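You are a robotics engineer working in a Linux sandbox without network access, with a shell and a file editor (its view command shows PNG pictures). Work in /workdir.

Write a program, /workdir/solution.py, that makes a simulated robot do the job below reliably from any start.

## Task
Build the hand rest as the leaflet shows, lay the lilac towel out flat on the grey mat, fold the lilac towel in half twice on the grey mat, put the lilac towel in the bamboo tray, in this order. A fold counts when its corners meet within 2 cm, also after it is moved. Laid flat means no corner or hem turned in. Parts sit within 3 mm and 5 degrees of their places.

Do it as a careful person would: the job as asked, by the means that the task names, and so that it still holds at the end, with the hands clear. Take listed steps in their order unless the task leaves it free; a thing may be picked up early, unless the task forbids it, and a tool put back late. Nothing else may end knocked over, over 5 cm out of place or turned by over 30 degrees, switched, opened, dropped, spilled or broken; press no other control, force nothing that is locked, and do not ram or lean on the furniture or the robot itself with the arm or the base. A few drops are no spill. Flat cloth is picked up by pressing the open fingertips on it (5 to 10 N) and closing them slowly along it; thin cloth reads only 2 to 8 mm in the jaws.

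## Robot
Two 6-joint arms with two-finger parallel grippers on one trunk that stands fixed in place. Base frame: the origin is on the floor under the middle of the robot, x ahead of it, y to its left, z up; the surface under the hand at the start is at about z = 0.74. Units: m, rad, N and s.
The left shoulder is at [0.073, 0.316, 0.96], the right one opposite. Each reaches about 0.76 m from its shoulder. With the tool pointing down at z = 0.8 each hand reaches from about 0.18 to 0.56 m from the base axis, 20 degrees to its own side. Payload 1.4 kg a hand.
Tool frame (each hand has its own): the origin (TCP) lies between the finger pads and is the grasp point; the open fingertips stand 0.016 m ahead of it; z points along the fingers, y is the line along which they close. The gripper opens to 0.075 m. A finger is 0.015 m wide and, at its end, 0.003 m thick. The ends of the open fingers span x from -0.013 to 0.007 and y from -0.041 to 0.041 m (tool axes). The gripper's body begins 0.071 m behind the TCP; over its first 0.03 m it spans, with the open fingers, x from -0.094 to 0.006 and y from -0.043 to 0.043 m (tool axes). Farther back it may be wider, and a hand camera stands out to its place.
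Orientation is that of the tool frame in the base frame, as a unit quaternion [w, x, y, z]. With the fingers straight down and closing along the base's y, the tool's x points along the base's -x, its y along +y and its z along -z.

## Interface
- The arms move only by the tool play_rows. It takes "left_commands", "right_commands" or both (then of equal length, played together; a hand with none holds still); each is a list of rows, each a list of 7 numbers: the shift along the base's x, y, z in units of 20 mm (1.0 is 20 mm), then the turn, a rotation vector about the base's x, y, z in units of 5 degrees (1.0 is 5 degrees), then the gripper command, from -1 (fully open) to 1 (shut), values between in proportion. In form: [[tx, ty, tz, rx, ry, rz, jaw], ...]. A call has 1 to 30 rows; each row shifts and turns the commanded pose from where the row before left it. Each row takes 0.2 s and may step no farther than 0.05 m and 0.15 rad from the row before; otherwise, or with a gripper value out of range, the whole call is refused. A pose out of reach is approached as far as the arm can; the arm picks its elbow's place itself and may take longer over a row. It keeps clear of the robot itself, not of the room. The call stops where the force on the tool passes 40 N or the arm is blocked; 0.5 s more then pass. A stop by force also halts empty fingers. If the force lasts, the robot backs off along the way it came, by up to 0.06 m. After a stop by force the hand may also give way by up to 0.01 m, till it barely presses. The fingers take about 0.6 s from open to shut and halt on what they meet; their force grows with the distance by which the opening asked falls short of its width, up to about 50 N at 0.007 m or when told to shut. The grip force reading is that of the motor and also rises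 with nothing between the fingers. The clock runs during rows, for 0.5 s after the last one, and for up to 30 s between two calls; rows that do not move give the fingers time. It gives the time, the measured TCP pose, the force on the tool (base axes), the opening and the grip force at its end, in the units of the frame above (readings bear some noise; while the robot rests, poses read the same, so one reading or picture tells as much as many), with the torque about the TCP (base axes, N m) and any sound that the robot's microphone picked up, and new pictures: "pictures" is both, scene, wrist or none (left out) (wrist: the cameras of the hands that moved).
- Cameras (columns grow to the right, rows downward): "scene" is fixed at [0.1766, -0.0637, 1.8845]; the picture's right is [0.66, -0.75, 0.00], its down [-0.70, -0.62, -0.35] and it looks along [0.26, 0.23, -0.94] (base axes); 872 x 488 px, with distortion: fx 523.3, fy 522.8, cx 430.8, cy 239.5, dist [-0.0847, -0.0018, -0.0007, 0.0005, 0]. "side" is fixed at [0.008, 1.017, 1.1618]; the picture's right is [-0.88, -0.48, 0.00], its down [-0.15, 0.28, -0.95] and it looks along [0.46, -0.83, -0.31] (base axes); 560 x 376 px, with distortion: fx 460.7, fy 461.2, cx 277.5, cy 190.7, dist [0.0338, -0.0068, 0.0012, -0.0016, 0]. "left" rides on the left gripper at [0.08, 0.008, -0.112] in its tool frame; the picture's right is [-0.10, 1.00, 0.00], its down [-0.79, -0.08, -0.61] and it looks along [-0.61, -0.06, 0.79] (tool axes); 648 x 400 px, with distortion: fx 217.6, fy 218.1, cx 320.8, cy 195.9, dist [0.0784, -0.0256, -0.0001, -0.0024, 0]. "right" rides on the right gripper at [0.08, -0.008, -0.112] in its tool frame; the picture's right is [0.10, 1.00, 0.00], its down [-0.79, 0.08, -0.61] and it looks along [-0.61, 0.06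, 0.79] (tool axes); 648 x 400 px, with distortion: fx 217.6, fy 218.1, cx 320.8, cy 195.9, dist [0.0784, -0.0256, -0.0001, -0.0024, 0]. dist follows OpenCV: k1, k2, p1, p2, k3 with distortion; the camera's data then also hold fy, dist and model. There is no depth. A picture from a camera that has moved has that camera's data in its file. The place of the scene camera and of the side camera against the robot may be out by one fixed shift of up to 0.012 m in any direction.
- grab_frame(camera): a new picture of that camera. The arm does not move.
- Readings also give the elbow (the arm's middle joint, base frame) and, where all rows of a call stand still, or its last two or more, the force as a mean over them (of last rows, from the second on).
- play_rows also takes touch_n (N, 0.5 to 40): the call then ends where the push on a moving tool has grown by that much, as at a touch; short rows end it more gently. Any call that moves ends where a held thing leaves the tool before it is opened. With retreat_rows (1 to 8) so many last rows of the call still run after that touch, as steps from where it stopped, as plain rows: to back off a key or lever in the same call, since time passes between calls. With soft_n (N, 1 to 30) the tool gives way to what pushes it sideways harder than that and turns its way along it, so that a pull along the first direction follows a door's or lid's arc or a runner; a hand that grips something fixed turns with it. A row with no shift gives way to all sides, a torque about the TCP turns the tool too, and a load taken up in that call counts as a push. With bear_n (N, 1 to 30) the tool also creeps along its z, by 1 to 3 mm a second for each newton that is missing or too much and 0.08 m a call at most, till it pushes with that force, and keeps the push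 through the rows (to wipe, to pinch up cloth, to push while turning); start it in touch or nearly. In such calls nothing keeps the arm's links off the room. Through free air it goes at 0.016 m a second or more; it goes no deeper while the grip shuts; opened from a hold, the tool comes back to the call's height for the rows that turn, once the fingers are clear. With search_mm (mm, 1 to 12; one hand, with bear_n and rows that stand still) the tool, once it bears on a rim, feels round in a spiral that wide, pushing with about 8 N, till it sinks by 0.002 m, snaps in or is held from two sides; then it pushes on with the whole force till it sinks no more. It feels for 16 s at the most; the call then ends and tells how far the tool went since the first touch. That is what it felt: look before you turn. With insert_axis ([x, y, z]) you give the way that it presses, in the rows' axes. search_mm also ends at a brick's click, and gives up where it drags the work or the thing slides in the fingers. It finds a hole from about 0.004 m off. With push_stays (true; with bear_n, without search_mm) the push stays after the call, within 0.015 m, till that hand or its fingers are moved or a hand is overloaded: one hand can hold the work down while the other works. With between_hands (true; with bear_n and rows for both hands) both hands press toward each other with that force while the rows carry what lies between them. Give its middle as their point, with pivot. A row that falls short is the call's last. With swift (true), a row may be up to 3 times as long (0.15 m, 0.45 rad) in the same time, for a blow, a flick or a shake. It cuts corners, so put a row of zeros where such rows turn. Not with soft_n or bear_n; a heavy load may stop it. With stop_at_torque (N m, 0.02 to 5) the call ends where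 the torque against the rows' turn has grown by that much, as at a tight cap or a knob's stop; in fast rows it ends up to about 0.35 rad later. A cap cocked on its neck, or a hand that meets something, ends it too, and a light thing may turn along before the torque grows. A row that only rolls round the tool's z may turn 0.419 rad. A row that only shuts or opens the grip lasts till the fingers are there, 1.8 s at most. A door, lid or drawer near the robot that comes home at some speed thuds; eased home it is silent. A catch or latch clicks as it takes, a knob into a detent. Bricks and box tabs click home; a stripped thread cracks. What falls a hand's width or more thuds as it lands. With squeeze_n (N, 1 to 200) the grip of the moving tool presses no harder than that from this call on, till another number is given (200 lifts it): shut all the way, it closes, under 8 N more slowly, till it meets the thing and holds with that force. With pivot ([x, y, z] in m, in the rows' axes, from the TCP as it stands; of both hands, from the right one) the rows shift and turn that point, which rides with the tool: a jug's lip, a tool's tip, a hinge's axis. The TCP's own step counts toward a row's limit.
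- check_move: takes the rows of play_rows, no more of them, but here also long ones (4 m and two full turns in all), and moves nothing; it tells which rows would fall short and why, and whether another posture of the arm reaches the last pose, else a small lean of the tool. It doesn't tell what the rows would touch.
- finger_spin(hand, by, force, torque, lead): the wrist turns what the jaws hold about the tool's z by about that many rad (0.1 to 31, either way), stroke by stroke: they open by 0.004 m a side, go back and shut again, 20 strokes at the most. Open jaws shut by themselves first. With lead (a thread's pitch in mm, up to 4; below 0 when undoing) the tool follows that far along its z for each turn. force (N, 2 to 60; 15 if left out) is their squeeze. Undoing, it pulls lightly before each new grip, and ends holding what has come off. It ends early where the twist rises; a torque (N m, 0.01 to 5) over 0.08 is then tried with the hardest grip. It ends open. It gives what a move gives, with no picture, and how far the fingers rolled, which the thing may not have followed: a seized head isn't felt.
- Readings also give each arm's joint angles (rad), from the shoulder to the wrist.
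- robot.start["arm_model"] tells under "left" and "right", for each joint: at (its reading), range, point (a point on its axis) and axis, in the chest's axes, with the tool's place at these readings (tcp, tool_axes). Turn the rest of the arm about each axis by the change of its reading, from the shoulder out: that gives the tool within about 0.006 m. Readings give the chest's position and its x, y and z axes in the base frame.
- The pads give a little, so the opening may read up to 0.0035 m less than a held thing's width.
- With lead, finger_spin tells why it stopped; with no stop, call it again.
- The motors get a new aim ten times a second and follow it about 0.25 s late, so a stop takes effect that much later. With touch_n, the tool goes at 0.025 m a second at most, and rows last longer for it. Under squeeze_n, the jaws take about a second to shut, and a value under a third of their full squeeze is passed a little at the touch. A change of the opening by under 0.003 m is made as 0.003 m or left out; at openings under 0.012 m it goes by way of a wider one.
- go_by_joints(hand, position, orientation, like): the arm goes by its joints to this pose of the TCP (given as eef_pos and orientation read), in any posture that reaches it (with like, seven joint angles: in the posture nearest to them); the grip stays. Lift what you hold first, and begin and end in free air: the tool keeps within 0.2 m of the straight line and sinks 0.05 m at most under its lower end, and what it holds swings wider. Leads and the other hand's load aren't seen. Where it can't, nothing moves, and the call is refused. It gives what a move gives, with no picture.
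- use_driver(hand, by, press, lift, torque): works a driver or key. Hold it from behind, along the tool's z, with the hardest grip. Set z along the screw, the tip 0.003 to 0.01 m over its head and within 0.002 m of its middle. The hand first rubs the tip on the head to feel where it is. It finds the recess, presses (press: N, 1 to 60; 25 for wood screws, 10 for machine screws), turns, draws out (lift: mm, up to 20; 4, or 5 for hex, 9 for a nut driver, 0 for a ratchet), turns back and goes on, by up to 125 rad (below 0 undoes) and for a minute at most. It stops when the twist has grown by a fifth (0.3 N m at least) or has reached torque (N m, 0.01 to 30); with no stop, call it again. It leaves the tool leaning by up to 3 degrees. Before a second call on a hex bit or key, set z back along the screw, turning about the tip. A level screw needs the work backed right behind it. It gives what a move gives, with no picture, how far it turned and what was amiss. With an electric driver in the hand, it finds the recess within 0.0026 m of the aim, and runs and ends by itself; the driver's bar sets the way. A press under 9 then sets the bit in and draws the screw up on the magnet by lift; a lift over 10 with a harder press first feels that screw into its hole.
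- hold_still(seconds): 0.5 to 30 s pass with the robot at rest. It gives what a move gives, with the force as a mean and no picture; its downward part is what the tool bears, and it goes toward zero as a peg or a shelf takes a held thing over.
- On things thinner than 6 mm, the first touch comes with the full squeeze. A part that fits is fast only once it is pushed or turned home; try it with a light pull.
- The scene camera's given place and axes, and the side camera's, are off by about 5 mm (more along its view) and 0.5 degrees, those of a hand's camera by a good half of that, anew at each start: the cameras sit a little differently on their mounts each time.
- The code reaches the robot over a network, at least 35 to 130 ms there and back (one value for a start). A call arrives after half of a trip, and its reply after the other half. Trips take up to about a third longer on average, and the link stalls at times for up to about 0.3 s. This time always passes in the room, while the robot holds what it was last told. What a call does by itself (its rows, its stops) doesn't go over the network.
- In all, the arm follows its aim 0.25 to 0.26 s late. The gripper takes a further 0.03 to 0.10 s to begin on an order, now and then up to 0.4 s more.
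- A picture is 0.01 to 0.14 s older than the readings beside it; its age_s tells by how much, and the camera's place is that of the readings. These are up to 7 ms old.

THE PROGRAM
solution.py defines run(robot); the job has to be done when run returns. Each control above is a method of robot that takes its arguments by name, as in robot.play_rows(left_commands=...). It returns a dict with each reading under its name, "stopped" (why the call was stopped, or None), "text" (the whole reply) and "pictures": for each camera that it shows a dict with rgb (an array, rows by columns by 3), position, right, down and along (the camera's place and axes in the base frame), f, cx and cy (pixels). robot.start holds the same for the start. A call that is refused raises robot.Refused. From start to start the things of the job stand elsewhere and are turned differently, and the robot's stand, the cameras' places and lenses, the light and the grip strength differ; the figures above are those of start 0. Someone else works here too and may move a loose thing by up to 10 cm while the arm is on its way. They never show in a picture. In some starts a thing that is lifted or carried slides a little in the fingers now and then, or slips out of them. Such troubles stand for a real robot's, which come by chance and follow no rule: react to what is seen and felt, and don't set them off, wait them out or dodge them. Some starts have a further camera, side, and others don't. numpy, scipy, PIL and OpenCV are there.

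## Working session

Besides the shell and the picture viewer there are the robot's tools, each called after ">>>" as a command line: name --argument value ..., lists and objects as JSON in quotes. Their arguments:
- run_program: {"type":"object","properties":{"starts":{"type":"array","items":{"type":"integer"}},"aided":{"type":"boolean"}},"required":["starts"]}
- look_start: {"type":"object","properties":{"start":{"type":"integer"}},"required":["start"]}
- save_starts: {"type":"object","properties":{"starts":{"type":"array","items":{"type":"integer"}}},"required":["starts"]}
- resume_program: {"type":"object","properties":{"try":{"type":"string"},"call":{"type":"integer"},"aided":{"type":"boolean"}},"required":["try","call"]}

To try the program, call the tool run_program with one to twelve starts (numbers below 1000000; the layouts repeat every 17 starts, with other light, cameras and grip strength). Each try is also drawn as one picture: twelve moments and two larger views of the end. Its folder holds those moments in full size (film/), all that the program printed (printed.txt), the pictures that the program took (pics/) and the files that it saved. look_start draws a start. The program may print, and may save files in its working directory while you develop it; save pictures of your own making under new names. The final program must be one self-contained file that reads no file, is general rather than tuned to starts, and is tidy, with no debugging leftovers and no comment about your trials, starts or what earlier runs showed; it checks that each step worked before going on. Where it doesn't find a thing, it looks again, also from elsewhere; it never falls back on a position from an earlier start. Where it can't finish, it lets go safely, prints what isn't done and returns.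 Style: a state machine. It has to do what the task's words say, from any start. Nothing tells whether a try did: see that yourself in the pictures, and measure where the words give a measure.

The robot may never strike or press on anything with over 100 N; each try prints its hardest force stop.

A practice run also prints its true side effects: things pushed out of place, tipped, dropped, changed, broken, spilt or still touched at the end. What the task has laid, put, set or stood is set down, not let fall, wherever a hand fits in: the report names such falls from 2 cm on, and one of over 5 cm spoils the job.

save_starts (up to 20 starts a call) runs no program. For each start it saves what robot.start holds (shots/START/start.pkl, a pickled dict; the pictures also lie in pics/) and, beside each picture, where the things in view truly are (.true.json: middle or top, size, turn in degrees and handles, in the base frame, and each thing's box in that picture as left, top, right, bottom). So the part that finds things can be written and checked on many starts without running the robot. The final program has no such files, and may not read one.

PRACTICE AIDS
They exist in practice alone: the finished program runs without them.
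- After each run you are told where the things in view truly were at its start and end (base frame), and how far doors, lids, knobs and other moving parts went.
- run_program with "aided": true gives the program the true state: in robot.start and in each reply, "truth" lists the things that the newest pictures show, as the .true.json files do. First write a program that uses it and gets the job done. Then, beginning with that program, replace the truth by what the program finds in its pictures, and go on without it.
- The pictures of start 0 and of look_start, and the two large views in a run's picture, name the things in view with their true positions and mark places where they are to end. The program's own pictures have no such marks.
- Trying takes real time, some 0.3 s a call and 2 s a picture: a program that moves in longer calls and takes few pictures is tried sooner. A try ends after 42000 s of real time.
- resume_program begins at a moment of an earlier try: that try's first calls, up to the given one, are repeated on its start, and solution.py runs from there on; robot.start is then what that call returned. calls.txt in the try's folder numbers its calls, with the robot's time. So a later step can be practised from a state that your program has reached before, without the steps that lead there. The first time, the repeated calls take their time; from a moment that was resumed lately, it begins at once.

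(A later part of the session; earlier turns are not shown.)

```bash
cd /workdir && cat src/00_head.py src/60_towel.py src/65_towel_steps.py
```

```text
"""Builds the hand rest, spreads the towel on the mat, folds it twice and lays it in the tray."""

import collections
import contextlib
import functools
import itertools

import cv2
import numpy as np
from scipy import ndimage
from scipy.spatial.transform import Rotation

# Sizes of the things (m).
TABLE_Z = 0.740
MAT_Z = 0.741
MAT_SIZE = (0.400, 0.380)
TOWEL = 0.292
CLOTH_Z = 0.745
FOOT = np.array([0.190, 0.070, 0.018])
HOLES = np.array([[-0.07, 0.0, 0.009], [0.0, 0.0, 0.009], [0.07, 0.0, 0.009]])
HOLE_RADIUS, HOLE_DEPTH = 0.0115, 0.0105
POST = np.array([0.022, 0.022, 0.065])
POST_RADIUS, POST_LENGTH, POST_BEVEL = 0.0102, 0.065, 0.0003
CUSHION, SOCKET_DEPTH = np.array([0.204, 0.056, 0.040]), 0.011
PAD, PAD_ROUNDING = np.array([0.2035, 0.057, 0.022]), 0.0098
REST_HEIGHT = FOOT[2] - HOLE_DEPTH + POST_LENGTH - SOCKET_DEPTH + CUSHION[2]
TRAY, TRAY_WALL, TRAY_Z = np.array([0.210, 0.210, 0.024]), 0.005, 0.745

# The robot (m, rad).
SIDES = ("left", "right")
SIGN = {"left": 1.0, "right": -1.0}
SHOULDER = {side: np.array([0.06, 0.3 * SIGN[side], 0.96]) for side in SIDES}
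SHOULDER_OFFSET, UPPER_ARM, FOREARM, FOREARM_BEND, WRIST = 0.02, 0.264, 0.2523, 0.2402, 0.0741
WRIST_TO_TCP = np.array([0.0442, 0.0, 0.1662])
JOINT_LOW = np.array([-2.5, -1.53, 0.04, -1.535, -1.53, -2.055])
JOINT_HIGH = np.array([2.5, 2.05, 2.83, 1.535, 1.53, 2.055])
STAND = np.array([0.174, 0.46, 0.87])
PARK = np.array([0.13, 0.58, 0.98])
TRAVEL_Z = 0.90
OPEN = 0.075
TIP = 0.016
X, Y, UP = np.eye(3)
BOX_CORNERS = np.array(list(itertools.product((-0.5, 0.5), repeat=3)))


class Trouble(Exception):
    """A step did not work out."""


# What the fits raise where a picture shows too little to work with.
UNREADABLE = (ArithmeticError, LookupError, ValueError, cv2.error)
# ---------------------------------------------------------------------------------------------
# Pinching cloth
# ---------------------------------------------------------------------------------------------

# The inner fingertip stands on the cloth at the point; the outer one begins a width away, lower by the step.
# Where inward is zero, both close evenly on the point.
Pinch = collections.namedtuple("Pinch", "cost hand point inward width step yaw tilt")

PINCH_DEPTHS = (0.024, 0.030, 0.036)
PRESS = 7.0


def pinch_pose(pinch, opening, height=0.0):
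    lean = turn(np.arcsin(min(0.74, pinch.step / (opening + 0.003))) * np.cross(pinch.inward, UP))
    return tip_pose(pinch.point + height * UP - lean @ pinch.inward * opening / 2,
                    lean @ tool_axes(pinch.yaw, pinch.tilt))


def shut_to(pinch):
    """The opening down to which the fingers slide along the table before they grip."""
    return 0.005 + 0.6 * pinch.step


def key_poses(pinch):
    return [pinch_pose(pinch, *at) for at in ((pinch.width, 0.0), (shut_to(pinch), 0.0), (pinch.width, 0.05))]


def is_reached(pinch):
    return all(pinch.hand.reaches(*pose) for pose in key_poses(pinch))


def is_clear(pinch, boxes):
    return all(clearance(pose.points(hand_shape(pinch.width)), boxes) > 0.006 for pose in key_poses(pinch))


def plan_pinch(hand, edge, boxes, depth=PINCH_DEPTHS[0], step=0.002, askew=0.6, cost=lambda pinch: 0.0):
    """The best way to stand one finger so deep inside an edge or corner and the other just outside, or None."""
    point, width = at_height(edge.tip + depth * edge.inward, MAT_Z + step), depth + 0.008 + step / 2
    radial, pinches = azimuth(hand.side, point), []
    for half, off in itertools.product((-1, 1), np.linspace(-askew, askew, 1 + 2 * round(askew / 0.075))):
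        inward = turn(off * UP) @ edge.inward
        roll = wrap(heading(inward) + half * np.pi / 2 - radial)
        for tilt in np.arange(0, 0.7, 0.05) if abs(roll) < 1.95 else []:
            awkward = tilt + 1.5 * abs(off) + 0.05 * abs(roll)
            pinch = Pinch(awkward, hand, point, inward, width, step, radial + roll, tilt)
            if is_reached(pinch):
                if is_clear(pinch, boxes):
                    pinches.append(pinch._replace(cost=pinch.cost + cost(pinch)))
                break
    return min(pinches, key=lambda pinch: pinch.cost, default=None)


def stand_over(rig, places, height=0.1):
    """Takes each open hand to where its camera looks down on a point, with the given yaw."""
    routes = {}
    for hand, (point, yaw) in places.items():
        hand.opening = OPEN
        tips = at_height(point, MAT_Z + height)
        tips -= 0.1 * np.clip(hand.least_tilt(tips, tool_axes(yaw)), 0.0, 0.6) * bearing(azimuth(hand.side, tips))
        pose = hand.route([tips], [tool_axes(yaw)])[0]
        is_near = norm((hand.fingertips - point)[:2]) < 0.33 and hand.position[2] < TRAVEL_Z + 0.02
        routes[hand.side] = [pose] if is_near else hand.way_to(*pose)
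    if rig.follow(routes):
        raise Trouble("a hand did not get over the towel")


def closing_rows(pinch):
    """Rows that slide the outer fingertip along the table up to the inner one, ever more slowly."""
    openings = shut_to(pinch) + (min(pinch.width, pinch.hand.width) - shut_to(pinch)) * np.linspace(1, 0, 11) ** 1.4
    poses = [pinch.hand.read_for(*pinch_pose(pinch, opening)) for opening in openings]
    return [row_for(after[0] - before[0], turn_between(before[1], after[1]), opening)
            for before, after, opening in zip(poses, poses[1:], openings[1:])]


def pinch_up(rig, pinches, least=0.001, squeeze=200):
    """Presses the inner fingertips on the cloth, slides the outer ones slowly up to them, grips and lifts a little.

    Jaws that read less than the least have not got enough cloth, and open again."""
    for pinch in pinches:
        pinch.hand.opening = pinch.width
    if rig.follow({p.hand.side: [pinch_pose(p, p.width, 0.045), pinch_pose(p, p.width, 0.02)] for p in pinches}):
        raise Trouble("a hand did not get down to the towel")
    for pinch in pinches:
        pinch.hand.move(*pinch_pose(pinch, pinch.width, MAT_Z + pinch.step - 0.014 - pinch.point[2]), touch_n=4)
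    LOG("touch", *[p.hand.fingertips for p in pinches])
    rig.play({p.hand.side: [row_for(0 * X, 0 * X, p.width)] * 2 for p in pinches}, bear_n=PRESS, squeeze_n=squeeze)
    LOG("bear", *[p.hand.fingertips for p in pinches])
    for _ in range(3):
        stopped = rig.play({p.hand.side: closing_rows(p) for p in pinches}, bear_n=PRESS)
        if "left the tool" not in (stopped or "") or min(p.hand.width for p in pinches) < 0.016:
            break
    for pinch in pinches:
        pinch.hand.opening = 0.0
    rig.play({p.hand.side: [row_for(0 * X, 0 * X, 0.0)] * 2 for p in pinches})
    LOG("shut", *[p.hand.fingertips for p in pinches])
    rig.follow({p.hand.side: [p.hand.pose.raised(0.015)] for p in pinches}, speed=0.05)
    rig.note("pinched")
    for pinch in pinches:
        if pinch.hand.width < least:
            pinch.hand.move(*pinch.hand.pose.raised(-0.01))
            let_go(rig, {pinch.hand: -pinch.inward})


def carry(rig, ways, speed=0.15):
    """Moves the fingertips of each hand through its points, with its orientations there, and checks the hold.

    The last leg is a call of its own, which takes up what the soft joints have left over."""
    routes = {hand: hand.route(*way) for hand, way in ways.items()}
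    for legs in (slice(0, -1), slice(-1, None)):
        stopped = rig.follow({hand.side: route[legs] for hand, route in routes.items()}, speed=speed)
        if "left the tool" in (stopped or "") or not all(hand.holds for hand in ways):
            raise Trouble("the towel slipped out of the fingers")
        if stopped and any(norm(hand.position - route[legs][-1].middle) > 0.025 for hand, route in routes.items()):
            raise Trouble("a hand with the towel was stopped on its way")
    LOG("off", *[hand.fingertips - way[0][-1] for hand, way in ways.items()])


def let_go(rig, outward, sweep=0.0, opening=0.036):
    """Opens the outer fingers while the inner ones stay, then draws the hands outward by the sweep, and up."""
    for hand in outward:
        hand.opening = opening
    rig.play({hand.side: [row_for(0.004 * away, 0 * X, width) for width in np.linspace(0.012, opening, 4)]
              for hand, away in outward.items()})
    rig.follow({hand.side: [Solid(hand.position + sweep * away + rise * UP, hand.axes) for rise in (0.004, 0.06)]
                for hand, away in outward.items()}, speed=0.12)


def put_cloth_down(rig, middle):
    """Lays whatever cloth the hands still hold down across this place on the mat, and lets go."""
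    holding = [hand for hand in rig.hands.values() if hand.holds and hand.fingertips[2] > MAT_Z + 0.05]
    if holding:
        start = np.mean([hand.fingertips for hand in holding], 0)
        shift = at_height(middle - 0.12 * X, MAT_Z + 0.02) - start
        with contextlib.suppress(Trouble):
            carry(rig, {hand: upright(hand, hand.fingertips + np.linspace(0 * X, shift, 7)[1:], tool_yaw(hand.axes))
                        for hand in holding})
    for hand in rig.hands.values():
        if hand.opening == 0.0:
            hand.grip(0.04, rows=3)


def close_look(hand, corner, z=CLOTH_Z):
    """The corner as the hand's own camera sees it from above."""
    outline = Outline.find(hand.look(), Chart.around(corner.tip, 0.075, 0.001), z)
    if outline is None:
        raise Trouble("the towel is not where it was")
    near = [found for found in outline.corners(0.035)
            if norm(found.tip - corner.tip) < 0.03 and found.inward @ corner.inward > 0.5]
    if not near and corner.score > 0.5:
        raise Trouble("a corner of the towel is not where it was")
    seen = max(near, key=lambda found: found.score * np.exp(-norm(found.tip - corner.tip) / 0.02),
               default=outline.outermost(corner.inward, corner.tip))
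    LOG("look", hand.side, seen.tip, seen.tip - corner.tip, seen.score)
    return seen


def plan_corners(corners, boxes, depth=PINCH_DEPTHS[0], earlier=None):
    """A pinch for each hand's corner that keeps it off the other hand and near its earlier yaw; None if none."""
    def cost(pinch):
        camera = pinch.point - 0.11 * bearing(pinch.yaw)
        crowding = sum(5 * max(0.0, 0.22 - norm((camera - corner.tip)[:2]))
                       for hand, corner in corners.items() if hand is not pinch.hand)
        return crowding + (2.0 * (abs(wrap(pinch.yaw - earlier[pinch.hand].yaw)) > 0.9) if earlier else 0.0)

    pinches = {hand: plan_pinch(hand, corner, boxes, depth, cost=cost) for hand, corner in corners.items()}
    return None if None in pinches.values() else pinches


def take_corners(rig, corners, boxes):
    """Pinches each hand's corner by its tip, a little deeper each time that it misses; gives the pinches."""
    corners, pinches = dict(corners), plan_corners(corners, boxes)
    for depth in PINCH_DEPTHS if pinches else []:
        free = [hand for hand in corners if not hand.holds]
        stand_over(rig, {hand: (pinches[hand].point, pinches[hand].yaw) for hand in free})
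        for hand in free:
            corners[hand] = close_look(hand, corners[hand])
        closer = plan_corners(corners, boxes, depth, pinches)
        for hand in free:
            point = at_height(corners[hand].tip + depth * corners[hand].inward, pinches[hand].point[2])
            pinches[hand] = closer[hand] if closer else pinches[hand]._replace(point=point, width=depth + 0.009)
        pinch_up(rig, [pinches[hand] for hand in free])
        if all(hand.holds for hand in corners):
            return pinches
    raise Trouble("a corner of the towel could not be pinched")


def upright(hand, points, yaws):
    """The points, and orientations with the fingers down at these yaws or as near to them as the arm gets."""
    orientations = []
    for point, yaw in zip(points, np.broadcast_to(yaws, len(points))):
        radial = azimuth(hand.side, point)
        choices = [tool_axes(radial + roll) for roll in np.linspace(np.clip(yaw - radial, -1.8, 1.8), 0.0, 12)]
        reached = (axes for axes in choices if -0.1 < hand.least_tilt(point, axes) < np.inf)
        orientations.append(next(reached, choices[-1]))
    return points, orientations


def arch(start, end, rise):
    """Points from one place over to another; they come down gently, so that cloth stays taut behind the hand."""
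    shares = np.array([0.05, 0.15, 0.3, 0.45, 0.6, 0.75, 0.88, 1.0])[:, None]
    heights = np.array([0.3, 0.7, 1.0, 0.95, 0.72, 0.42, 0.18, 0.0])[:, None]
    return start + shares * (end - start) + rise * heights * UP


def hem_yaw(pinch, hem, goal_hem, goal_inward):
    """The yaw that has the pinched corner lying untwisted when its hem and inside point the new ways."""
    tab = bearing(pinch.yaw) * np.sign(bearing(pinch.yaw) @ hem)
    goal_tab = np.cross(UP, goal_inward) * np.sign(np.cross(UP, goal_inward) @ goal_hem)
    return (pinch.yaw + wrap(heading(goal_hem) - heading(hem))
            + wrap(heading(goal_tab) - heading(goal_hem)) - wrap(heading(tab) - heading(hem)))
# ---------------------------------------------------------------------------------------------
# Spreading, folding and putting away
# ---------------------------------------------------------------------------------------------

# The towel's outline when flat, folded once and folded twice: depth, width, and how far it may be off.
FLAT, HALF, QUARTER = (0.296, 0.296, 0.014), (0.151, 0.302, 0.022), (0.153, 0.155, 0.024)
FOLD_GAP = 0.02

# Where the fingertips end the first fold, from the near corners: ahead and to the left. The right corner is laid a
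# little inward, as the upper layer goes round the inside of the second fold and comes out the farther for it.
FOLD_ENDS = {"left": (0.003, -0.007), "right": (0.009, 0.026)}


def spread_middle(mat):
    """Where on the mat the flat towel is best reached by both hands."""
    return placed([np.clip(0.43 - mat[0], -0.035, -0.005), np.clip(-0.02 - mat[1], -0.022, 0.008), 0.0], mat)


def off_arm(point, hand, place):
    """How far a point is, seen from above, from the arm whose hand is at the place."""
    arm, point = (place - SHOULDER[hand.side])[:2], (point - SHOULDER[hand.side])[:2]
    return norm(point - np.clip(point @ arm / (arm @ arm), 0, 1) * arm)


def best_hem(rig, towel, boxes, freshness):
    """The two corners, one for each hand, that most likely have one hem between them: score, corners and length."""
    pairs, best = [], (0.0, None, 0.0)
    for first, second in itertools.permutations(towel.tips(), 2):
        right, left = sorted((first, second), key=lambda corner: corner.tip[1])
        length, across = towel.between(first, second), left.tip - right.tip
        room = min(off_arm(left.tip, rig.right, right.tip), off_arm(right.tip, rig.left, left.tip))
        if 0.24 < length < 0.36 and room > 0.2 and across[1] > 0.3 * norm(across):
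            score = first.score * second.score * freshness(first, second) / (1 + ((length - 0.28) / 0.04) ** 2)
            pairs.append((score, {rig.left: left, rig.right: right}, length))
    for score, corners, length in sorted(pairs, key=lambda pair: -pair[0]):
        pinches = score > best[0] and plan_corners(corners, boxes)
        if pinches:
            score /= 1 + sum(pinch.cost for pinch in pinches.values()) / 2
            best = max(best, (score, corners, length), key=lambda pair: pair[0])
    return best


def hang_and_lay(rig, corners, length, boxes, middle):
    """Lifts the towel by two corners till it hangs free, and lays it down toward the robot round the middle."""
    pinches = take_corners(rig, corners, boxes)
    left, right = rig.left.fingertips, rig.right.fingertips
    start = np.r_[(left + right) / 2 + 0.04 * UP, heading(left - right), norm(left - right)]
    span, near = np.clip(length + 0.015, 0.27, TOWEL) - 0.028, middle[0] - TOWEL / 2 + 0.014
    top = np.array([near + TOWEL + 0.05, middle[1], MAT_Z + TOWEL + 0.025, np.pi / 2, span])
    low = np.array([near + 0.03, middle[1], MAT_Z + 0.03, np.pi / 2, span])
    rise = np.linspace(start, top, 8)
    rise[:, 2] = start[2] + (top[2] - start[2]) * np.sin(np.linspace(0, np.pi / 2, 8))
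    way = np.vstack([rise, np.linspace(top, low, 9)[1:], low - [0.03, 0, 0.025, 0, 0]])
    up, down, outward = {}, {}, {}
    for hand, pinch in pinches.items():
        sign = SIGN[hand.side]
        points = np.array([step[:3] + sign * step[4] / 2 * bearing(step[3]) for step in way])
        outward[hand] = unit(sign * Y - X)
        last = hem_yaw(pinch, sign * unit(right - left), -sign * Y, -outward[hand])
        hanging = last + sign * np.pi / 4
        yaws = np.r_[np.linspace(pinch.yaw, hanging, 8), np.linspace(hanging, last, 9)]
        yaws = sign * np.minimum(sign * yaws, max(0.7, sign * pinch.yaw))
        up[hand], down[hand] = upright(hand, points[:8], yaws[:8]), upright(hand, points[8:], yaws[8:])
    carry(rig, up, speed=0.18)
    rig.note("hang")
    carry(rig, down)
    rig.note("laid")
    let_go(rig, outward, 0.014)


def runway(hand, mat, boxes):
    """The two ends of the stretch, from before the tray across the mat, along which a hand pulls the towel open."""
    start = placed([-0.09, -0.48, 0.0], mat)
    direction = unit(placed([0.02, 0.0, 0.0], mat) - start)
    within = [point for point in start + np.arange(0, 0.69, 0.015)[:, None] * direction
              if hand.least_tilt(point, tool_axes(azimuth(hand.side, point))) < 0.75]
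    clear = [point for point in within if clearance(point[None] + 0.02 * UP, boxes) > 0.07]
    if len(clear) < 2:
        raise Trouble("there is no room to pull the towel open")
    return clear[0], clear[-1]


def best_lead(hand, towel, goal, boxes, freshness):
    """The corner by which the hand best pulls the towel to the goal; None if it reaches none."""
    choices = []
    for corner in towel.tips():
        pinch = plan_pinch(hand, corner, boxes)
        leading = 0.6 + 0.4 * unit(corner.tip - towel.middle) @ unit(goal - towel.middle)
        if pinch:
            choices.append((corner.score * freshness(corner) * leading / (1 + pinch.cost), corner))
    return max(choices, key=lambda choice: choice[0], default=(0.0, None))[1]


def take_top_layer(rig, towel, near, boxes):
    """Pinches up a ridge of the uppermost cloth with both fingers, about there and rather with the right hand."""
    pinches = []
    for point, hand in itertools.product(towel.points[::12], rig.hands.values()):
        spot = point + 0.045 * unit(towel.middle - point)
        across = bearing(azimuth(hand.side, spot) + np.pi / 2)
        pinch = plan_pinch(hand, Corner(spot - 0.02 * across, across, np.pi, 0.0, 0), boxes, 0.02, 0.0, 0.0)
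        if pinch:
            cost = pinch.cost + 10 * norm(point - near) + 5 * (hand is rig.left)
            pinches.append(pinch._replace(cost=cost, point=pinch.point + 0.025 * UP, inward=0 * X, width=0.04))
    if not pinches:
        raise Trouble("the towel is out of reach")
    pinch = min(pinches, key=lambda pinch: pinch.cost)
    stand_over(rig, {pinch.hand: (pinch.point, pinch.yaw)})
    pinch_up(rig, [pinch])
    if not pinch.hand.holds:
        raise Trouble("the towel could not be pinched")
    return pinch._replace(inward=unit(at_height(towel.middle - pinch.point, 0.0)))


def pull_open(rig, pinch, start, goal):
    """Pulls the pinched cloth across the table to the goal, so that the rest trails behind it and opens.

    Where the goal is too near for that, the towel is first lifted till it hangs, and taken to the start."""
    hand = pinch.hand
    here, steps = hand.fingertips, np.linspace(0, 1, 9)[:, None]
    if norm(goal - here) < 0.25 or (here - start) @ unit(goal - start) > 0.3 or here[0] > goal[0]:
        top = start + 0.38 * UP
        rise = np.vstack([np.linspace(here, at_height(here, top[2] - 0.1), 4)[1:], top])
        carry(rig, {hand: upright(hand, rise, pinch.yaw)})
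        here = start + 0.3 * unit(goal - start)
        points = np.vstack([np.linspace(top, here + 0.06 * UP, 5)[1:-1],
                            np.linspace(here + 0.06 * UP, goal + 0.03 * UP, 5)])
    else:
        points = here + steps * (goal - here) + (0.03 + 0.04 * np.sin(np.pi * steps)) * UP
    points = np.vstack([points, goal + 0.006 * UP])
    swing = wrap(heading(here - goal) - heading(pinch.inward))
    way = upright(hand, points, pinch.yaw + swing * np.minimum(1, np.linspace(0, 2, len(points))))
    carry(rig, {hand: way})
    rig.note("dragged")
    let_go(rig, {hand: turn((tool_yaw(way[1][-1]) - pinch.yaw) * UP) @ -pinch.inward}, 0.014)


def fold_once(rig, towel, boxes):
    """Folds the far hem onto the near one, with a hand at each corner."""
    near_right, far_right, far_left, near_left = towel.frame_corners()
    targets = {rig.left: near_left, rig.right: near_right}
    stand_over(rig, {hand: (corner.tip + 0.03 * X, SIGN[hand.side] * 0.6) for hand, corner in targets.items()})
    targets = {hand: close_look(hand, corner) for hand, corner in targets.items()}
    across = unit(targets[rig.left].tip - targets[rig.right].tip)
    ways, outward = {}, {}
    for hand, pinch in take_corners(rig, {rig.left: far_left, rig.right: far_right}, boxes).items():
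        hem = -SIGN[hand.side] * across
        inward = unit(hem + np.cross(across, UP))
        end = at_height(targets[hand].tip + np.dot(FOLD_ENDS[hand.side], [np.cross(across, UP), across]), MAT_Z + 0.015)
        turns = np.linspace(hem_yaw(pinch, hem, hem, inward), pinch.yaw, 12)
        has_room = hand is rig.left or end[0] > 0.295
        yaw = next((yaw for yaw in turns if has_room and abs(hand.least_tilt(end, tool_axes(yaw))) < 0.35), pinch.yaw)
        points = arch(hand.fingertips - 0.01 * UP, end, 0.085)
        ways[hand] = upright(hand, points, np.linspace(pinch.yaw, yaw, len(points)))
        outward[hand] = -inward
    carry(rig, ways, speed=0.12)
    rig.note("folded")
    let_go(rig, outward)


def edge_between(first, second):
    """The middle of the edge from one corner anticlockwise to the next."""
    return Corner((first.tip + second.tip) / 2, np.cross(UP, unit(second.tip - first.tip)), np.pi, 1.0, 0)


def look_at_edge(hand, edge, z):
    """The middle of the folded towel's short edge as the hand's own camera sees it."""
    stand_over(hand.rig, {hand: (edge.tip, 0.0)}, 0.14)
    outline = Outline.find(hand.look(), Chart.around(edge.tip, 0.13, 0.001), z)
    seen = outline and outline.edge_near(edge, TOWEL / 2)
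    if not seen:
        raise Trouble("an edge of the towel is not where it was")
    LOG("edge", hand.side, seen.tip, seen.tip - edge.tip, seen.inward)
    return seen


def fold_again(rig, towel, boxes):
    """Folds the right edge of the doubled towel onto its left edge, with one hand at the middle of that edge."""
    near_right, far_right, far_left, near_left = towel.frame_corners()
    edge, target = edge_between(near_right, far_right), edge_between(far_left, near_left)

    def plan(hand, edge, deeper=0.0):
        edge = edge._replace(tip=edge.tip + 0.01 * np.cross(UP, edge.inward))
        return plan_pinch(hand, edge, boxes + [robot_stand()], 0.028 + deeper, 0.005 + deeper / 3, 0.0,
                          lambda pinch: 2 * abs(wrap(pinch.yaw)))

    def cost(hand):
        pinch, end = plan(hand, edge), target.tip + 0.03 * (target.inward + UP)
        is_tight = plan(hand, edge._replace(tip=edge.tip - 0.01 * (X + edge.inward))) is None
        return pinch.cost + 1.5 * abs(hand.least_tilt(end, tool_axes(0.0))) + is_tight if pinch else np.inf

    hand = min(rig.hands.values(), key=cost)
    target = look_at_edge(hand, target, 0.749)
    for deeper in (0.0, 0.005, 0.01):
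        seen = look_at_edge(hand, edge, 0.749)
        pinch = plan(hand, seen, deeper)
        if pinch is None:
            raise Trouble("the doubled towel's edge is out of reach")
        pinch_up(rig, [pinch], 0.0036)
        if hand.holds:
            break
    else:
        raise Trouble("both layers of the doubled towel could not be pinched")
    along, spin = np.cross(UP, target.inward), wrap(heading(-target.inward) - heading(pinch.inward))
    short = 0.016 + 7 * (np.clip(hand.width, 0.0038, 0.005) - 0.0042)
    end = target.tip + short * target.inward + ((hand.fingertips - seen.tip) @ along + 0.003) * along
    end = at_height(end, MAT_Z + 0.025)
    end -= 0.023 * at_height(hand.route([end], [tool_axes(pinch.yaw + spin)])[0].axes[:, 2], 0.0)
    points = arch(hand.fingertips - 0.01 * UP, end, 0.08)
    carry(rig, {hand: (points, [tool_axes(pinch.yaw + spin * share, pinch.tilt * (1 - share))
                                for share in np.linspace(0, 1, len(points))])}, speed=0.12)
    rig.note("folded")
    let_go(rig, {hand: -target.inward})


def take_closed_corner(hand, towel, boxes):
    """Pinches the corner of the folded towel where both folds meet, which holds every layer."""
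    corner = towel.frame_corners()[1]._replace(score=0.0)
    for depth, least in ((0.028, 0.0036), (0.034, 0.0036), (0.040, 0.002)):
        pinch = plan_pinch(hand, corner, boxes, depth, 0.012, 0.45)
        if pinch:
            stand_over(hand.rig, {hand: (pinch.point, pinch.yaw)})
            pinch = plan_pinch(hand, close_look(hand, corner, 0.756), boxes, depth, 0.012, 0.45)
        if pinch:
            pinch_up(hand.rig, [pinch], least)
        if hand.holds:
            return pinch
    raise Trouble("the folded towel's closed corner could not be pinched")


def way_into(tray):
    """Points along the tray's diagonal, from before its near left corner over the rim to its far right one."""
    diagonal = Solid.level(at_height(tray.middle, MAT_Z), tray.yaw - np.pi / 4)
    return diagonal.points(np.array([[-0.21, -0.015, 0.035], [-0.17, -0.012, 0.045], [-0.1, -0.005, 0.055],
                                     [-0.05, 0.0, 0.055], [0.0, 0.0, 0.045], [0.045, 0.002, 0.04],
                                     [0.08, 0.004, 0.03]]))


def put_in_tray(rig, towel, tray, boxes):
    """Draws the folded towel by its closed corner, so that the layers trail evenly, over the rim into the tray."""
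    hand = rig.right
    pinch = take_closed_corner(hand, towel, boxes)
    points = way_into(tray)
    points = np.vstack([np.linspace(hand.fingertips + 0.01 * UP, points[0], 4)[:-1], points])
    for part in (points[:6], points[6:]):
        carry(rig, {hand: upright(hand, part, pinch.yaw)}, speed=0.08)
    rig.note("down")
    let_go(rig, {hand: 0 * X})


def look_from_low(hand, corner):
    """A picture from the open hand just before a corner, leant back so that its camera sees under the layers."""
    hand.opening, yaw = OPEN, heading(corner.ahead) - 0.2
    hand.travel(*hand.route([at_height(corner.top - 0.035 * bearing(yaw), MAT_Z + 0.05)], [tool_axes(yaw, 0.45)])[0])
    return hand.look()
```

```bash
cd /workdir && cat src/30_rig.py src/50_towel_sight.py
```

```text
# ---------------------------------------------------------------------------------------------
# The arms
# ---------------------------------------------------------------------------------------------

# Edges of the open left gripper as its camera sees them (tool frame, mm), clockwise in the picture.
GRIPPER_EDGES = 1e-3 * np.array([
    [-35.0, -61.9, -62.1, 6.4, -62.4, -61.8], [6.4, -60.1, -51.0, 6.2, -45.5, -15.3],
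    [6.0, -44.3, -10.6, 5.9, -40.8, 9.2], [-10.5, -37.6, 9.4, -58.4, -37.5, -60.5],
    [-1.8, -17.8, -70.3, -1.8, -0.5, -70.3], [6.1, 7.3, -64.0, 6.1, 24.1, -63.9],
    [-42.8, 37.6, -37.8, -10.7, 37.5, 13.2], [5.8, 40.7, 7.7, 5.7, 44.2, -11.2],
    [5.8, 45.7, -15.8, 5.6, 58.8, -46.7], [6.3, 61.9, -68.9, -24.8, 62.4, -68.6]]).reshape(-1, 2, 3)
# Corners of a finger from its pad outward, and of the gripper's body (tool frame).
FINGER = 1e-3 * np.array([[6, 0, 16], [-10, 0, 16], [6, 3, 16], [-10, 3, 16], [6, 24, -51], [6, 25, -69],
                          [6, 0, -69], [-70, 0, -69], [-70, 25, -69]])
GRIPPER_BODY = 1e-3 * np.array(list(itertools.product((7, -94), (-45, 45), (-63, -105, -160))))
# The box round the gripper that the robot keeps clear of its own stand.
GRIPPER_HULL = 1e-3 * np.array(list(itertools.product((7, -70), (-63, 63), (16, -70))))

# How far an arm may be from its readings: joint zeros, base shift, base tilt, two link lengths, sag.
ARM_SPREAD = np.r_[np.radians([0.8, 1.5, 1.5, 2.5, 1.5, 2.5]), 0.015, 0.015, 0.004, np.radians([0.8, 1.0]),
                   0.0025, 0.0025, np.radians([0.02, 0.04, 0.15, 0.2])]
SAG = np.radians([0.0, 0.03, 0.04, 0.5, 0.7, 0.0])
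MOUNT_SPREAD = np.array([0.003, 0.003, 0.006, 0.005, 0.005, 0.005])


@functools.cache
def hand_shape(opening):
    """Points on the outside of the fingers, the gripper's body and the camera (tool frame)."""
    fingers = [[x, side * (opening / 2 + out * (0.003 + 0.022 * up)), TIP - 0.085 * up]
               for up in np.linspace(0, 1, 7) for x in np.linspace(-0.011 - 0.058 * up, 0.007, 2 + round(4 * up))
               for side in (-1, 1) for out in (0, 1)]
    rail = itertools.product(np.linspace(-0.094, 0.006, 6), np.linspace(-0.065, 0.065, 7), [-0.071])
    body = itertools.product((-0.094, -0.044, 0.006), np.linspace(-0.05, 0.05, 5), (-0.1, -0.13, -0.16))
    camera = itertools.product((0.065, 0.098), (-0.02, 0.02), (-0.1, -0.125))
    return np.vstack([fingers, list(rail), list(body), list(camera)])


def tip_pose(point, axes):
    """The tool pose that has the fingertips at the point."""
    return Solid(point - TIP * axes[:, 2], axes)


def read_pose(reply, side):
    w, x, y, z = reply[side + "_orientation"]
    return np.array(reply[side + "_eef_pos"], float), Rotation.from_quat([x, y, z, w]).as_matrix()


class Posture:
    """A tool pose as the motors read it; tells where things on the hand truly are."""

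    def __init__(self, side, position, axes):
        self.side = side
        self.q = inverse(side, position, axes)[0]
        self.load = gravity_torques(side, self.q)
        self.read = forward(side, self.q)

    def truly(self, errors, position, axes):
        q = self.q + errors[:6] + self.load * (SAG + np.r_[0.0, errors[13:17], 0.0])
        points, _, tool = arm_frames(self.side, q)
        tcp = points[5] + tool @ WRIST_TO_TCP + errors[11:13] @ unit(np.diff(points[1:4], axis=0))
        tilt = turn([errors[9], errors[10], 0.0])
        tcp = SHOULDER[self.side] + errors[6:9] + tilt @ (tcp - SHOULDER[self.side])
        change = tilt @ tool @ self.read[1].T
        return tcp + change @ (position - self.read[0]), change @ axes


class Hand:
    """One arm: its calibration and its latest readings, as true poses."""

    def __init__(self, rig, side):
        self.rig, self.side = rig, side
        self.errors = np.zeros(len(ARM_SPREAD))
        self.mount = np.zeros(6)
        self.opening = OPEN
        self.failed_grips = []

    def true_pose(self, position, axes):
        return Posture(self.side, position, axes).truly(self.errors, position, axes)

    def read_for(self, position, axes):
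        """The reading at which the tool truly has this pose."""
        guess = position, axes
        for _ in range(3):
            there = self.true_pose(*guess)
            guess = guess[0] + position - there[0], axes @ there[1].T @ guess[1]
        return guess

    @property
    def pose(self):
        return Solid(*self.true_pose(*read_pose(self.rig.reply, self.side)))

    @property
    def position(self):
        return self.pose[0]

    @property
    def axes(self):
        return self.pose[1]

    @property
    def fingertips(self):
        position, axes = self.pose
        return position + TIP * axes[:, 2]

    @property
    def width(self):
        return float(self.rig.reply[self.side + "_width"])

    @property
    def holds(self):
        return self.opening == 0.0 and self.width > 0.0001

    def reaches(self, position, axes, margin=0.1, room=0.0):
        """Whether the arm gets to this pose within its joints' ranges and clear of the robot's own stand."""
        position = position - self.errors[6:9]
        q, span = inverse(self.side, position, axes)
        q -= self.errors[:6]
        if span > 0.502 or np.any(q < JOINT_LOW + margin) or np.any(q > JOINT_HIGH - margin):
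            return False
        hull, points = position + GRIPPER_HULL @ axes.T, position + hand_shape(0.05) @ axes.T
        in_stand = np.all(np.c_[hull[:, 0], np.abs(hull[:, 1]), hull[:, 2]] < STAND + room, axis=1)
        return not in_stand.any() and np.linalg.norm((points - SHOULDER[self.side])[:, :2], axis=1).min() > 0.08

    def leant(self, tips, axes, tilt):
        """The tool pose with the fingertips at a point, leant outward from these axes."""
        return tip_pose(tips, turn(-tilt * bearing(azimuth(self.side, tips) + np.pi / 2)) @ axes)

    def least_tilt(self, tips, axes):
        """How far the fingers must point outward (or inward, below zero) from these axes to reach the point."""
        return next((tilt for tilt in sorted(np.arange(-0.45, 1.3, 0.025), key=abs)
                     if self.reaches(*self.leant(tips, axes, tilt), room=0.014)), np.inf)

    def route(self, points, orientations):
        """Poses with the fingertips at the points, each leant outward as far as it and its neighbours need."""
        tilts = np.array([self.least_tilt(*step) for step in zip(points, orientations)])
        if np.inf in tilts:
            raise Trouble("the way is out of the %s hand's reach" % self.side)
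        tilts = np.where(tilts < -0.01, tilts, ndimage.maximum_filter1d(tilts, 3))
        return [self.leant(*step) for step in zip(points, orientations, tilts)]

    def corrected(self, view, reply):
        """A picture of this hand's camera with its true pose, and with the gripper blanked out."""
        position, axes = read_pose(reply, self.side)
        view = view.nudged(self.mount)
        hidden = np.zeros(view.hidden.shape, np.uint8)
        finger = FINGER + reply[self.side + "_width"] / 2 * Y
        for part in (finger, finger * [1, -1, 1], GRIPPER_BODY):
            pixels = np.clip(view.pixels(position + part @ axes.T), -2000, 2000)
            cv2.fillConvexPoly(hidden, cv2.convexHull(pixels.round().astype(np.int32)), 1)
        view = view.standing(*Posture(self.side, position, axes).truly(self.errors, view.position, view.axes))
        view.hidden = grown(hidden, 3)
        return view

    def look(self):
        return self.corrected(self.rig.grab(self.side), self.rig.reply)

    def move(self, position, axes=None, **options):
        """Goes there in a straight line."""
        return self.rig.follow({self.side: [(position, self.axes if axes is None else axes)]}, **options)

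    def settle(self, position, axes, within=0.0008):
        """Goes there and takes up what the soft joints leave over."""
        for _ in range(4):
            stopped = self.move(position, axes, speed=0.12, rest=1)
            if stopped or norm(self.position - position) < within:
                return stopped
        return None

    def over(self, position, axes):
        """The way up from a pose to where the hand clears everything, drawn in as far as the arm's reach asks."""
        way = [(position, axes)]
        for z in np.linspace(position[2], TRAVEL_Z, 4)[1:] if position[2] < TRAVEL_Z - 0.01 else []:
            position = at_height(position, z)
            while not self.reaches(position, axes, 0.05) and norm((position - SHOULDER[self.side])[:2]) > 0.36:
                position = position - 0.005 * bearing(azimuth(self.side, position))
            way.append((position, axes))
        return way

    def way_to(self, position, axes):
        """Up, across and down to the pose."""
        up, down = self.over(*self.pose), self.over(position, axes)[::-1]
        return up[1:] + self.swing(*down[0], up[-1]) + down[1:]

    def travel(self, position, axes):
        if self.rig.follow({self.side: self.way_to(position, axes)}):
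            raise Trouble("the %s hand was stopped on its way" % self.side)

    def swing(self, position, axes, start=None):
        """The way there that turns each joint evenly."""
        start, end = inverse(self.side, *(start or self.pose))[0], inverse(self.side, position, axes)[0]
        count = 1 + int(np.abs(end - start).max() / 0.25)
        return [forward(self.side, start + (end - start) * k / count) for k in range(1, count)] + [(position, axes)]

    def grip(self, opening, rows=1, **options):
        """Takes the jaws to this opening over so many rows."""
        steps = np.linspace(max(self.opening, self.width) if opening < self.opening else self.width, opening, rows + 1)
        self.opening = opening
        return self.rig.play({self.side: [row_for(0 * X, 0 * X, w) for w in steps[1:]]}, **options)


def row_for(shift, spin, opening):
    """One row of play_rows from a shift (m), a rotation vector (rad) and the jaws' opening (m)."""
    return np.r_[shift / 0.02, spin / np.radians(5), np.clip(1 - 2 * opening / OPEN, -1, 1)].tolist()


class Rig:
    """The robot, moved and seen through its calibration."""

    def __init__(self, robot):
        self.robot, self.reply = robot, robot.start
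        self.hands = {side: Hand(self, side) for side in SIDES}
        self.left, self.right = self.hands["left"], self.hands["right"]
        self.scene_change = np.zeros(6)
        self.greys = {}

    def grab(self, camera):
        view = View.of(self.robot.grab_frame(camera=camera)["pictures"][camera])
        view.grey = self.greys.get(camera)
        return view

    def scene(self):
        return self.grab("scene").nudged(self.scene_change)

    def play(self, rows, **options):
        """Plays rows for one hand or both; gives the reason if that stopped early."""
        count = len(next(iter(rows.values())))
        size = int(np.ceil(count / np.ceil(count / 30)))
        for first in range(0, count, size):
            part = {side + "_commands": some[first:first + size] for side, some in rows.items()}
            self.reply = self.robot.play_rows(**part, **options)
            if self.reply["stopped"]:
                return self.reply["stopped"]
            if "out of reach" in self.reply["text"]:
                return "out of reach"
        return None

    def follow(self, routes, speed=0.22, rest=0, **options):
        """Moves the hands together through their lists of poses, then rests for some rows."""
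        legs = max(len(route) for route in routes.values())
        now = {side: read_pose(self.reply, side) for side in routes}
        rows = {side: [] for side in routes}
        for leg in range(legs):
            steps = {}
            for side, route in routes.items():
                goal = self.hands[side].read_for(*route[min(leg, len(route) - 1)])
                steps[side] = goal[0] - now[side][0], turn_between(now[side][1], goal[1])
                now[side] = goal
            count = 1 + int(max(max(norm(shift) / (0.2 * speed), norm(spin) / 0.14) for shift, spin in steps.values()))
            for side, (shift, spin) in steps.items():
                rows[side] += [row_for(shift / count, spin / count, self.hands[side].opening)] * count
        for side in routes:
            rows[side] += [row_for(0 * X, 0 * X, self.hands[side].opening)] * rest
        return self.play(rows, **options)

    def park(self, *hands):
        """Swings the hands up and out to their sides, clear of the table and of the scene camera's view."""
        for _ in range(3):
            places = {hand: (PARK * [1, SIGN[hand.side], 1], tool_axes(1.3 * SIGN[hand.side]))
                      for hand in hands or self.hands.values()}
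            routes = {hand.side: hand.way_to(*place) for hand, place in places.items()
                      if norm(hand.position - place[0]) > 0.04}
            if not routes or not self.follow(routes):
                return
# ---------------------------------------------------------------------------------------------
# Seeing the towel and the tray
# ---------------------------------------------------------------------------------------------

Corner = collections.namedtuple("Corner", "tip inward angle score place")


class Outline:
    """The towel's outline on the table, run through anticlockwise in even steps."""

    STEP = 0.002

    def __init__(self, chart, mask, unknown, z):
        contour = max(cv2.findContours(mask.astype(np.uint8), cv2.RETR_EXTERNAL, cv2.CHAIN_APPROX_NONE)[0], key=len)
        cells = contour[::-1 if cv2.contourArea(contour, True) < 0 else 1, 0]
        points = ndimage.gaussian_filter1d(chart.place(cells), 1.5, axis=0, mode="wrap")
        run = np.r_[0.0, np.cumsum(np.linalg.norm(np.diff(points, axis=0), axis=1))]
        even = np.arange(0, run[-1], self.STEP)
        self.points = np.stack([np.interp(even, run, points[:, 0]), np.interp(even, run, points[:, 1]),
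                                np.full(len(even), z)], 1)
        self.seen = np.interp(even, run, grown(unknown, 3)[cells[:, 1], cells[:, 0]]) == 0
        self.area = cv2.contourArea(self.points[:, :2].astype(np.float32))
        self.middle = at_height(chart.points[mask].mean(0), z)

    @classmethod
    def find(cls, view, chart, z=CLOTH_Z):
        """The largest lilac patch in this part of the picture, or None."""
        tint = tints(view)
        signals = np.dstack([tint[..., :2].min(2), tint[..., 0] - tint[..., 1], tint[..., 2]])
        drawn, shown = chart.drawn(view, z, signals)
        lilac, reddish, bright = np.moveaxis(drawn, 2, 0)
        likely = shown & (lilac > 0.1) & (reddish < 0.25) & (bright > -0.5)
        core = largest(grown(likely, -0.004 / chart.cell))
        if core.sum() * chart.cell ** 2 < 6e-4:
            return None
        mask = shown & (lilac > 0.55 * np.median(lilac[core])) & (reddish < 0.3)
        mask &= bright > np.median(bright[core]) - 1.0
        mask = grown(grown(ndimage.binary_fill_holes(mask), -1), 1)
        labels = ndimage.label(mask)[0]
        unknown = ~shown
        unknown[[0, -1]] = unknown[:, [0, -1]] = True
        return cls(chart, labels == np.bincount(labels[core]).argmax(), unknown, z)

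    def corner_at(self, index, span):
        """How the outline would be read as two straight hems that meet here."""
        lines, crooked = [], 0.0
        for sign in (1, -1):
            some = (index + sign * np.arange(3, round(span / self.STEP))) % len(self.points)
            some = some[np.cumprod(self.seen[some]) > 0]
            if len(some) < 7:
                return None
            middle = self.points[some].mean(0)
            _, spread, axes = np.linalg.svd(self.points[some] - middle, full_matrices=False)
            lines.append((middle, axes[0] * np.sign(axes[0] @ (middle - self.points[index]))))
            crooked += spread[1] / np.sqrt(len(some))
        (ahead, onward), (behind, backward) = lines
        angle = np.arctan2(np.cross(onward, backward)[2], onward @ backward)
        if not 0.5 < angle < 2.4:
            return None
        tip = crossing(ahead, onward, behind, backward)
        blunt = np.linalg.norm(self.points - tip, axis=1).min()
        misfit = ((angle - np.pi / 2) / 0.4) ** 2 + (blunt / 0.008) ** 2 + (crooked / 0.002) ** 2
        inward = unit(onward + backward)
        return Corner(tip + inward * max(0.0, blunt - 0.003), inward, angle, 1 / (1 + misfit), index)

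    def corners(self, span=0.04):
        """The pointed places of the outline in their order, each scored as a corner of the cloth."""
        ahead, behind = (unit(np.roll(self.points, shift, 0) - self.points) for shift in (-7, 7))
        bend = np.pi - np.arctan2(np.cross(ahead, behind)[:, 2], (ahead * behind).sum(1)) % (2 * np.pi)
        peaks = np.flatnonzero((bend == ndimage.maximum_filter1d(bend, 21, mode="wrap")) & (bend > 0.55) & self.seen)
        return [corner for corner in (self.corner_at(index, span) for index in peaks) if corner]

    def outermost(self, inward, near=None):
        """The place of the outline that stands out farthest against this direction, as a blunt corner."""
        away = 0.0 if near is None else np.linalg.norm(self.points - near, axis=1) > 0.03
        index = np.argmin(self.points @ inward + away)
        return Corner(self.points[index], inward, np.pi, 0.08, index)

    def tips(self):
        """The corners, and the blunt places that stand out between them."""
        tips = self.corners()
        for blunt in (self.outermost(bearing(angle)) for angle in np.arange(0, 2 * np.pi, np.pi / 8)):
            if all(norm(blunt.tip - other.tip) > 0.04 for other in tips):
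                ahead, behind = self.points[(blunt.place + np.array([15, -15])) % len(self.points)]
                tips.append(blunt._replace(inward=np.cross(UP, unit(ahead - behind))))
        return tips

    def between(self, first, second):
        """The length of the outline from one corner on to another."""
        return (second.place - first.place) % len(self.points) * self.STEP

    def frame(self):
        """The four-sided figure that fits the outline: near right, far right, far left and near left corner."""
        box = cv2.boxPoints(cv2.minAreaRect(self.points[:, :2].astype(np.float32)))
        box = np.array(sorted((at_height(point, self.middle[2]) for point in box),
                              key=lambda point: heading(point - at_height(box.mean(0), 0))))
        sides = []
        for start, end in zip(box, np.roll(box, -1, 0)):
            local = Solid.level((start + end) / 2, heading(end - start))
            along, inward, _ = local.own(self.points).T
            near = (np.abs(along) < 0.4 * norm(end - start)) & (inward < 0.03)
            slope, offset = np.polyfit(along[near], inward[near], 1) if near.sum() > 15 else (0.0, 0.0)
            sides.append((local.points(offset * Y), local.axes @ unit([1.0, slope, 0.0])))
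        return np.array([crossing(*sides[k - 1], *sides[k]) for k in range(4)])

    def is_rectangle(self, depth, width, within):
        """Whether the towel lies as a rectangle of this size, squarely before the robot."""
        frame = self.frame()
        sides = np.linalg.norm(frame - np.roll(frame, -1, 0), axis=1)
        strays = [abs(cv2.pointPolygonTest(frame[:, :2].astype(np.float32), point[:2].tolist(), True))
                  for point in self.points]
        LOG("rectangle", sides, np.max(strays), heading(frame[1] - frame[0]))
        return (np.all(np.abs(sides - [depth, width] * 2) < within) and max(strays) < within
                and abs(heading(frame[1] + frame[2] - frame[0] - frame[3])) < 0.25)

    def frame_corners(self):
        frame = self.frame()
        return [Corner(point, unit(unit(before - point) + unit(after - point)), np.pi / 2, 1.0, 0)
                for before, point, after in zip(np.roll(frame, 1, 0), frame, np.roll(frame, -1, 0))]

    def edge_near(self, edge, length):
        """The middle of the straight edge of this length that lies about there; None if there is none."""
        local = Solid.level(edge.tip, heading(edge.inward))
        inward, along, _ = local.own(self.points[self.seen]).T
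        side = (np.abs(along) < 0.35 * length) & (np.abs(inward) < 0.025)
        if side.sum() < 20:
            return None
        slope, offset = np.polyfit(along[side], inward[side], 1)
        ends = [along[(np.abs(inward - offset - 0.028) < 0.016) & (np.abs(along - end) < 0.03)]
                for end in (length / 2, -length / 2)]
        if min(map(len, ends)) < 5:
            return None
        middle = np.mean([np.median(end) for end in ends])
        return edge._replace(tip=local.points([offset + slope * middle, middle, 0.0]),
                             inward=local.axes @ unit([1.0, -slope, 0.0]))

    def overhang(self, flat):
        """How far the doubled towel stands out over the near hem of the flat one, at its left and at its right."""
        near_right, _, _, near_left = flat.frame()
        ahead, across, _ = Solid.level(near_right, heading(near_left - near_right) - np.pi / 2).own(self.points).T
        return [-ahead[np.abs(across - at) < 0.012].min(initial=TOWEL) for at in (TOWEL - 0.03, 0.025)]

    def beyond(self, solid, size):
        """How far the outline stands out over a level rectangle."""
        return float((np.abs(solid.own(self.points)[:, :2]) - np.array(size[:2]) / 2).max())


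def top_edge(view, corner, along, inward):
    """The top layer's edge near a corner, as the innermost line where the cloth gets brighter: point and direction."""
    runs, depths, slopes = np.arange(0.004, 0.056, 0.002), np.arange(-0.012, 0.04, 0.001), np.linspace(-0.3, 0.3, 21)
    points = corner + runs[:, None] * along + (depths[:, None, None] + slopes[:, None] * runs)[..., None] * inward
    blue = np.log(blur(view.image[..., 2], 0.5) + 5)
    inside, outside = (sample(blue, view.pixels(points + side * inward)) for side in (0.0015, -0.0015))
    scores = np.clip(inside - outside, -0.08, 0.16).mean(2)
    best = scores.max(1)
    peaks = np.flatnonzero((best == ndimage.maximum_filter1d(best, 5)) & (best > 0.04))
    peak = peaks[-1] if len(peaks) else best.argmax()
    return corner + depths[peak] * inward, unit(along + slopes[scores[peak].argmax()] * inward)


class OpenCorner:
    """The near left corner of the twice folded towel, where its own four corners lie on one another.

    The top layer is the brightest, and lower ones show where they stand out. Places are told from the top layer's
    corner, ahead and to the right."""

    def __init__(self, view, middle, level):
        self.level, self.outline = level, Outline.find(view, Chart.around(middle, 0.14, 0.001), level + 0.011)
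        near_right, _, far_left, near_left = self.outline.frame()
        self.ahead, self.right = ahead, right = unit(far_left - near_left), unit(near_right - near_left)
        self.top = at_height(near_left + 0.01 * (ahead + right), level + 0.023)
        for _ in range(3):
            self.top = crossing(*top_edge(view, self.top, ahead, right), *top_edge(view, self.top, right, ahead))
        rounded = [self.outermost(self.outline, angle) for angle in (0.25, np.pi / 4, 1.3)]
        self.upper = np.vstack([[0.0, 0.0], np.array(rounded) - [0.0, 0.0015]])

    def own(self, outline):
        return (outline.points[outline.seen] - self.top) @ np.array([self.ahead, self.right]).T

    def outermost(self, outline, angle, reach=0.025):
        own = self.own(outline)
        return own[np.argmin(own @ bearing(angle)[:2] + np.maximum(own.max(1) - reach, 0.0) * 100)]

    def bottom_seen(self, view):
        """The bottom layer's corner in a picture from low down before it; None if it makes no step there."""
        chart = Chart.around(self.top + 0.012 * (self.ahead + self.right), 0.05, 0.0005)
        low, high = (Outline.find(view, chart, self.level + height) for height in (0.003, 0.012))
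        if not all(outline and outline.seen.any() for outline in (low, high)):
            return None
        ahead, right = self.outermost(low, 0.3, 0.04) - [0.001, 0.003]
        step = right - self.outermost(high, 1.3, 0.04)[1]
        return [ahead, self.upper[-1, 1] + step] if step > 0.004 else None

    def bottom_reckoned(self, overhang):
        """The hidden bottom corner is drawn in as far as the other layers have taken up its length."""
        ahead, right = self.own(self.outline).T
        width = right[np.abs(ahead - 0.025) < 0.012].max(initial=0.0)
        return [self.upper[1, 0] + max(0.003, overhang - 0.005), 1.6 * (width - 0.1405)]

    def gap(self, bottom):
        """The greatest distance between two of the corners."""
        corners = np.vstack([self.upper, bottom])
        LOG("corners", self.top, corners)
        return np.linalg.norm(corners - corners[:, None], axis=2).max()


def find_tray(view, mat):
    """The bamboo tray, which is redder than the table round it; None if it doesn't show."""
    chart = Chart(mat[:2] + [-0.22, -0.65], mat[:2] + [0.42, 0.0], 0.003)
    red, blue, _ = np.moveaxis(chart.drawn(view, TABLE_Z + TRAY[2] - 0.004, tints(view))[0], 2, 0)
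    wood, on_mat = blue < -0.2, chart.under(flat_outline(MAT_SIZE, mat, 0.02)[0])
    if not wood.any():
        return None
    redder = np.where(wood, ramp(red - np.median(red[wood]), 0.015, 0.085), 0.25 * ~on_mat)
    score, middle, yaw = chart.best_rectangle(redder, TRAY - 0.004, 0.018, np.radians(np.arange(-44, 46, 2)))
    LOG("tray", score, middle, yaw)
    return Solid.level(at_height(middle, TABLE_Z + TRAY[2] / 2), yaw) if score > 0.35 else None


def drop_before(mat):
    """The space before the mat, where the table ends, as a box."""
    return Solid.level(placed([-MAT_SIZE[0] / 2 - 0.124, 0.0, -0.05], mat), mat[3]), np.array([0.2, 2.0, 0.1])


def robot_stand():
    """The robot's own stand, as a box."""
    return Solid.level(STAND[2] / 2 * UP), STAND * [2, 2, 1]


def rim_of(tray):
    """The tray's four walls as boxes."""
    walls, size = [tray.spun(k * np.pi / 2) for k in range(4)], np.r_[TRAY_WALL, TRAY[1:]]
    return [(Solid(wall.points((TRAY[0] - TRAY_WALL) / 2 * X), wall.axes), size) for wall in walls]
```

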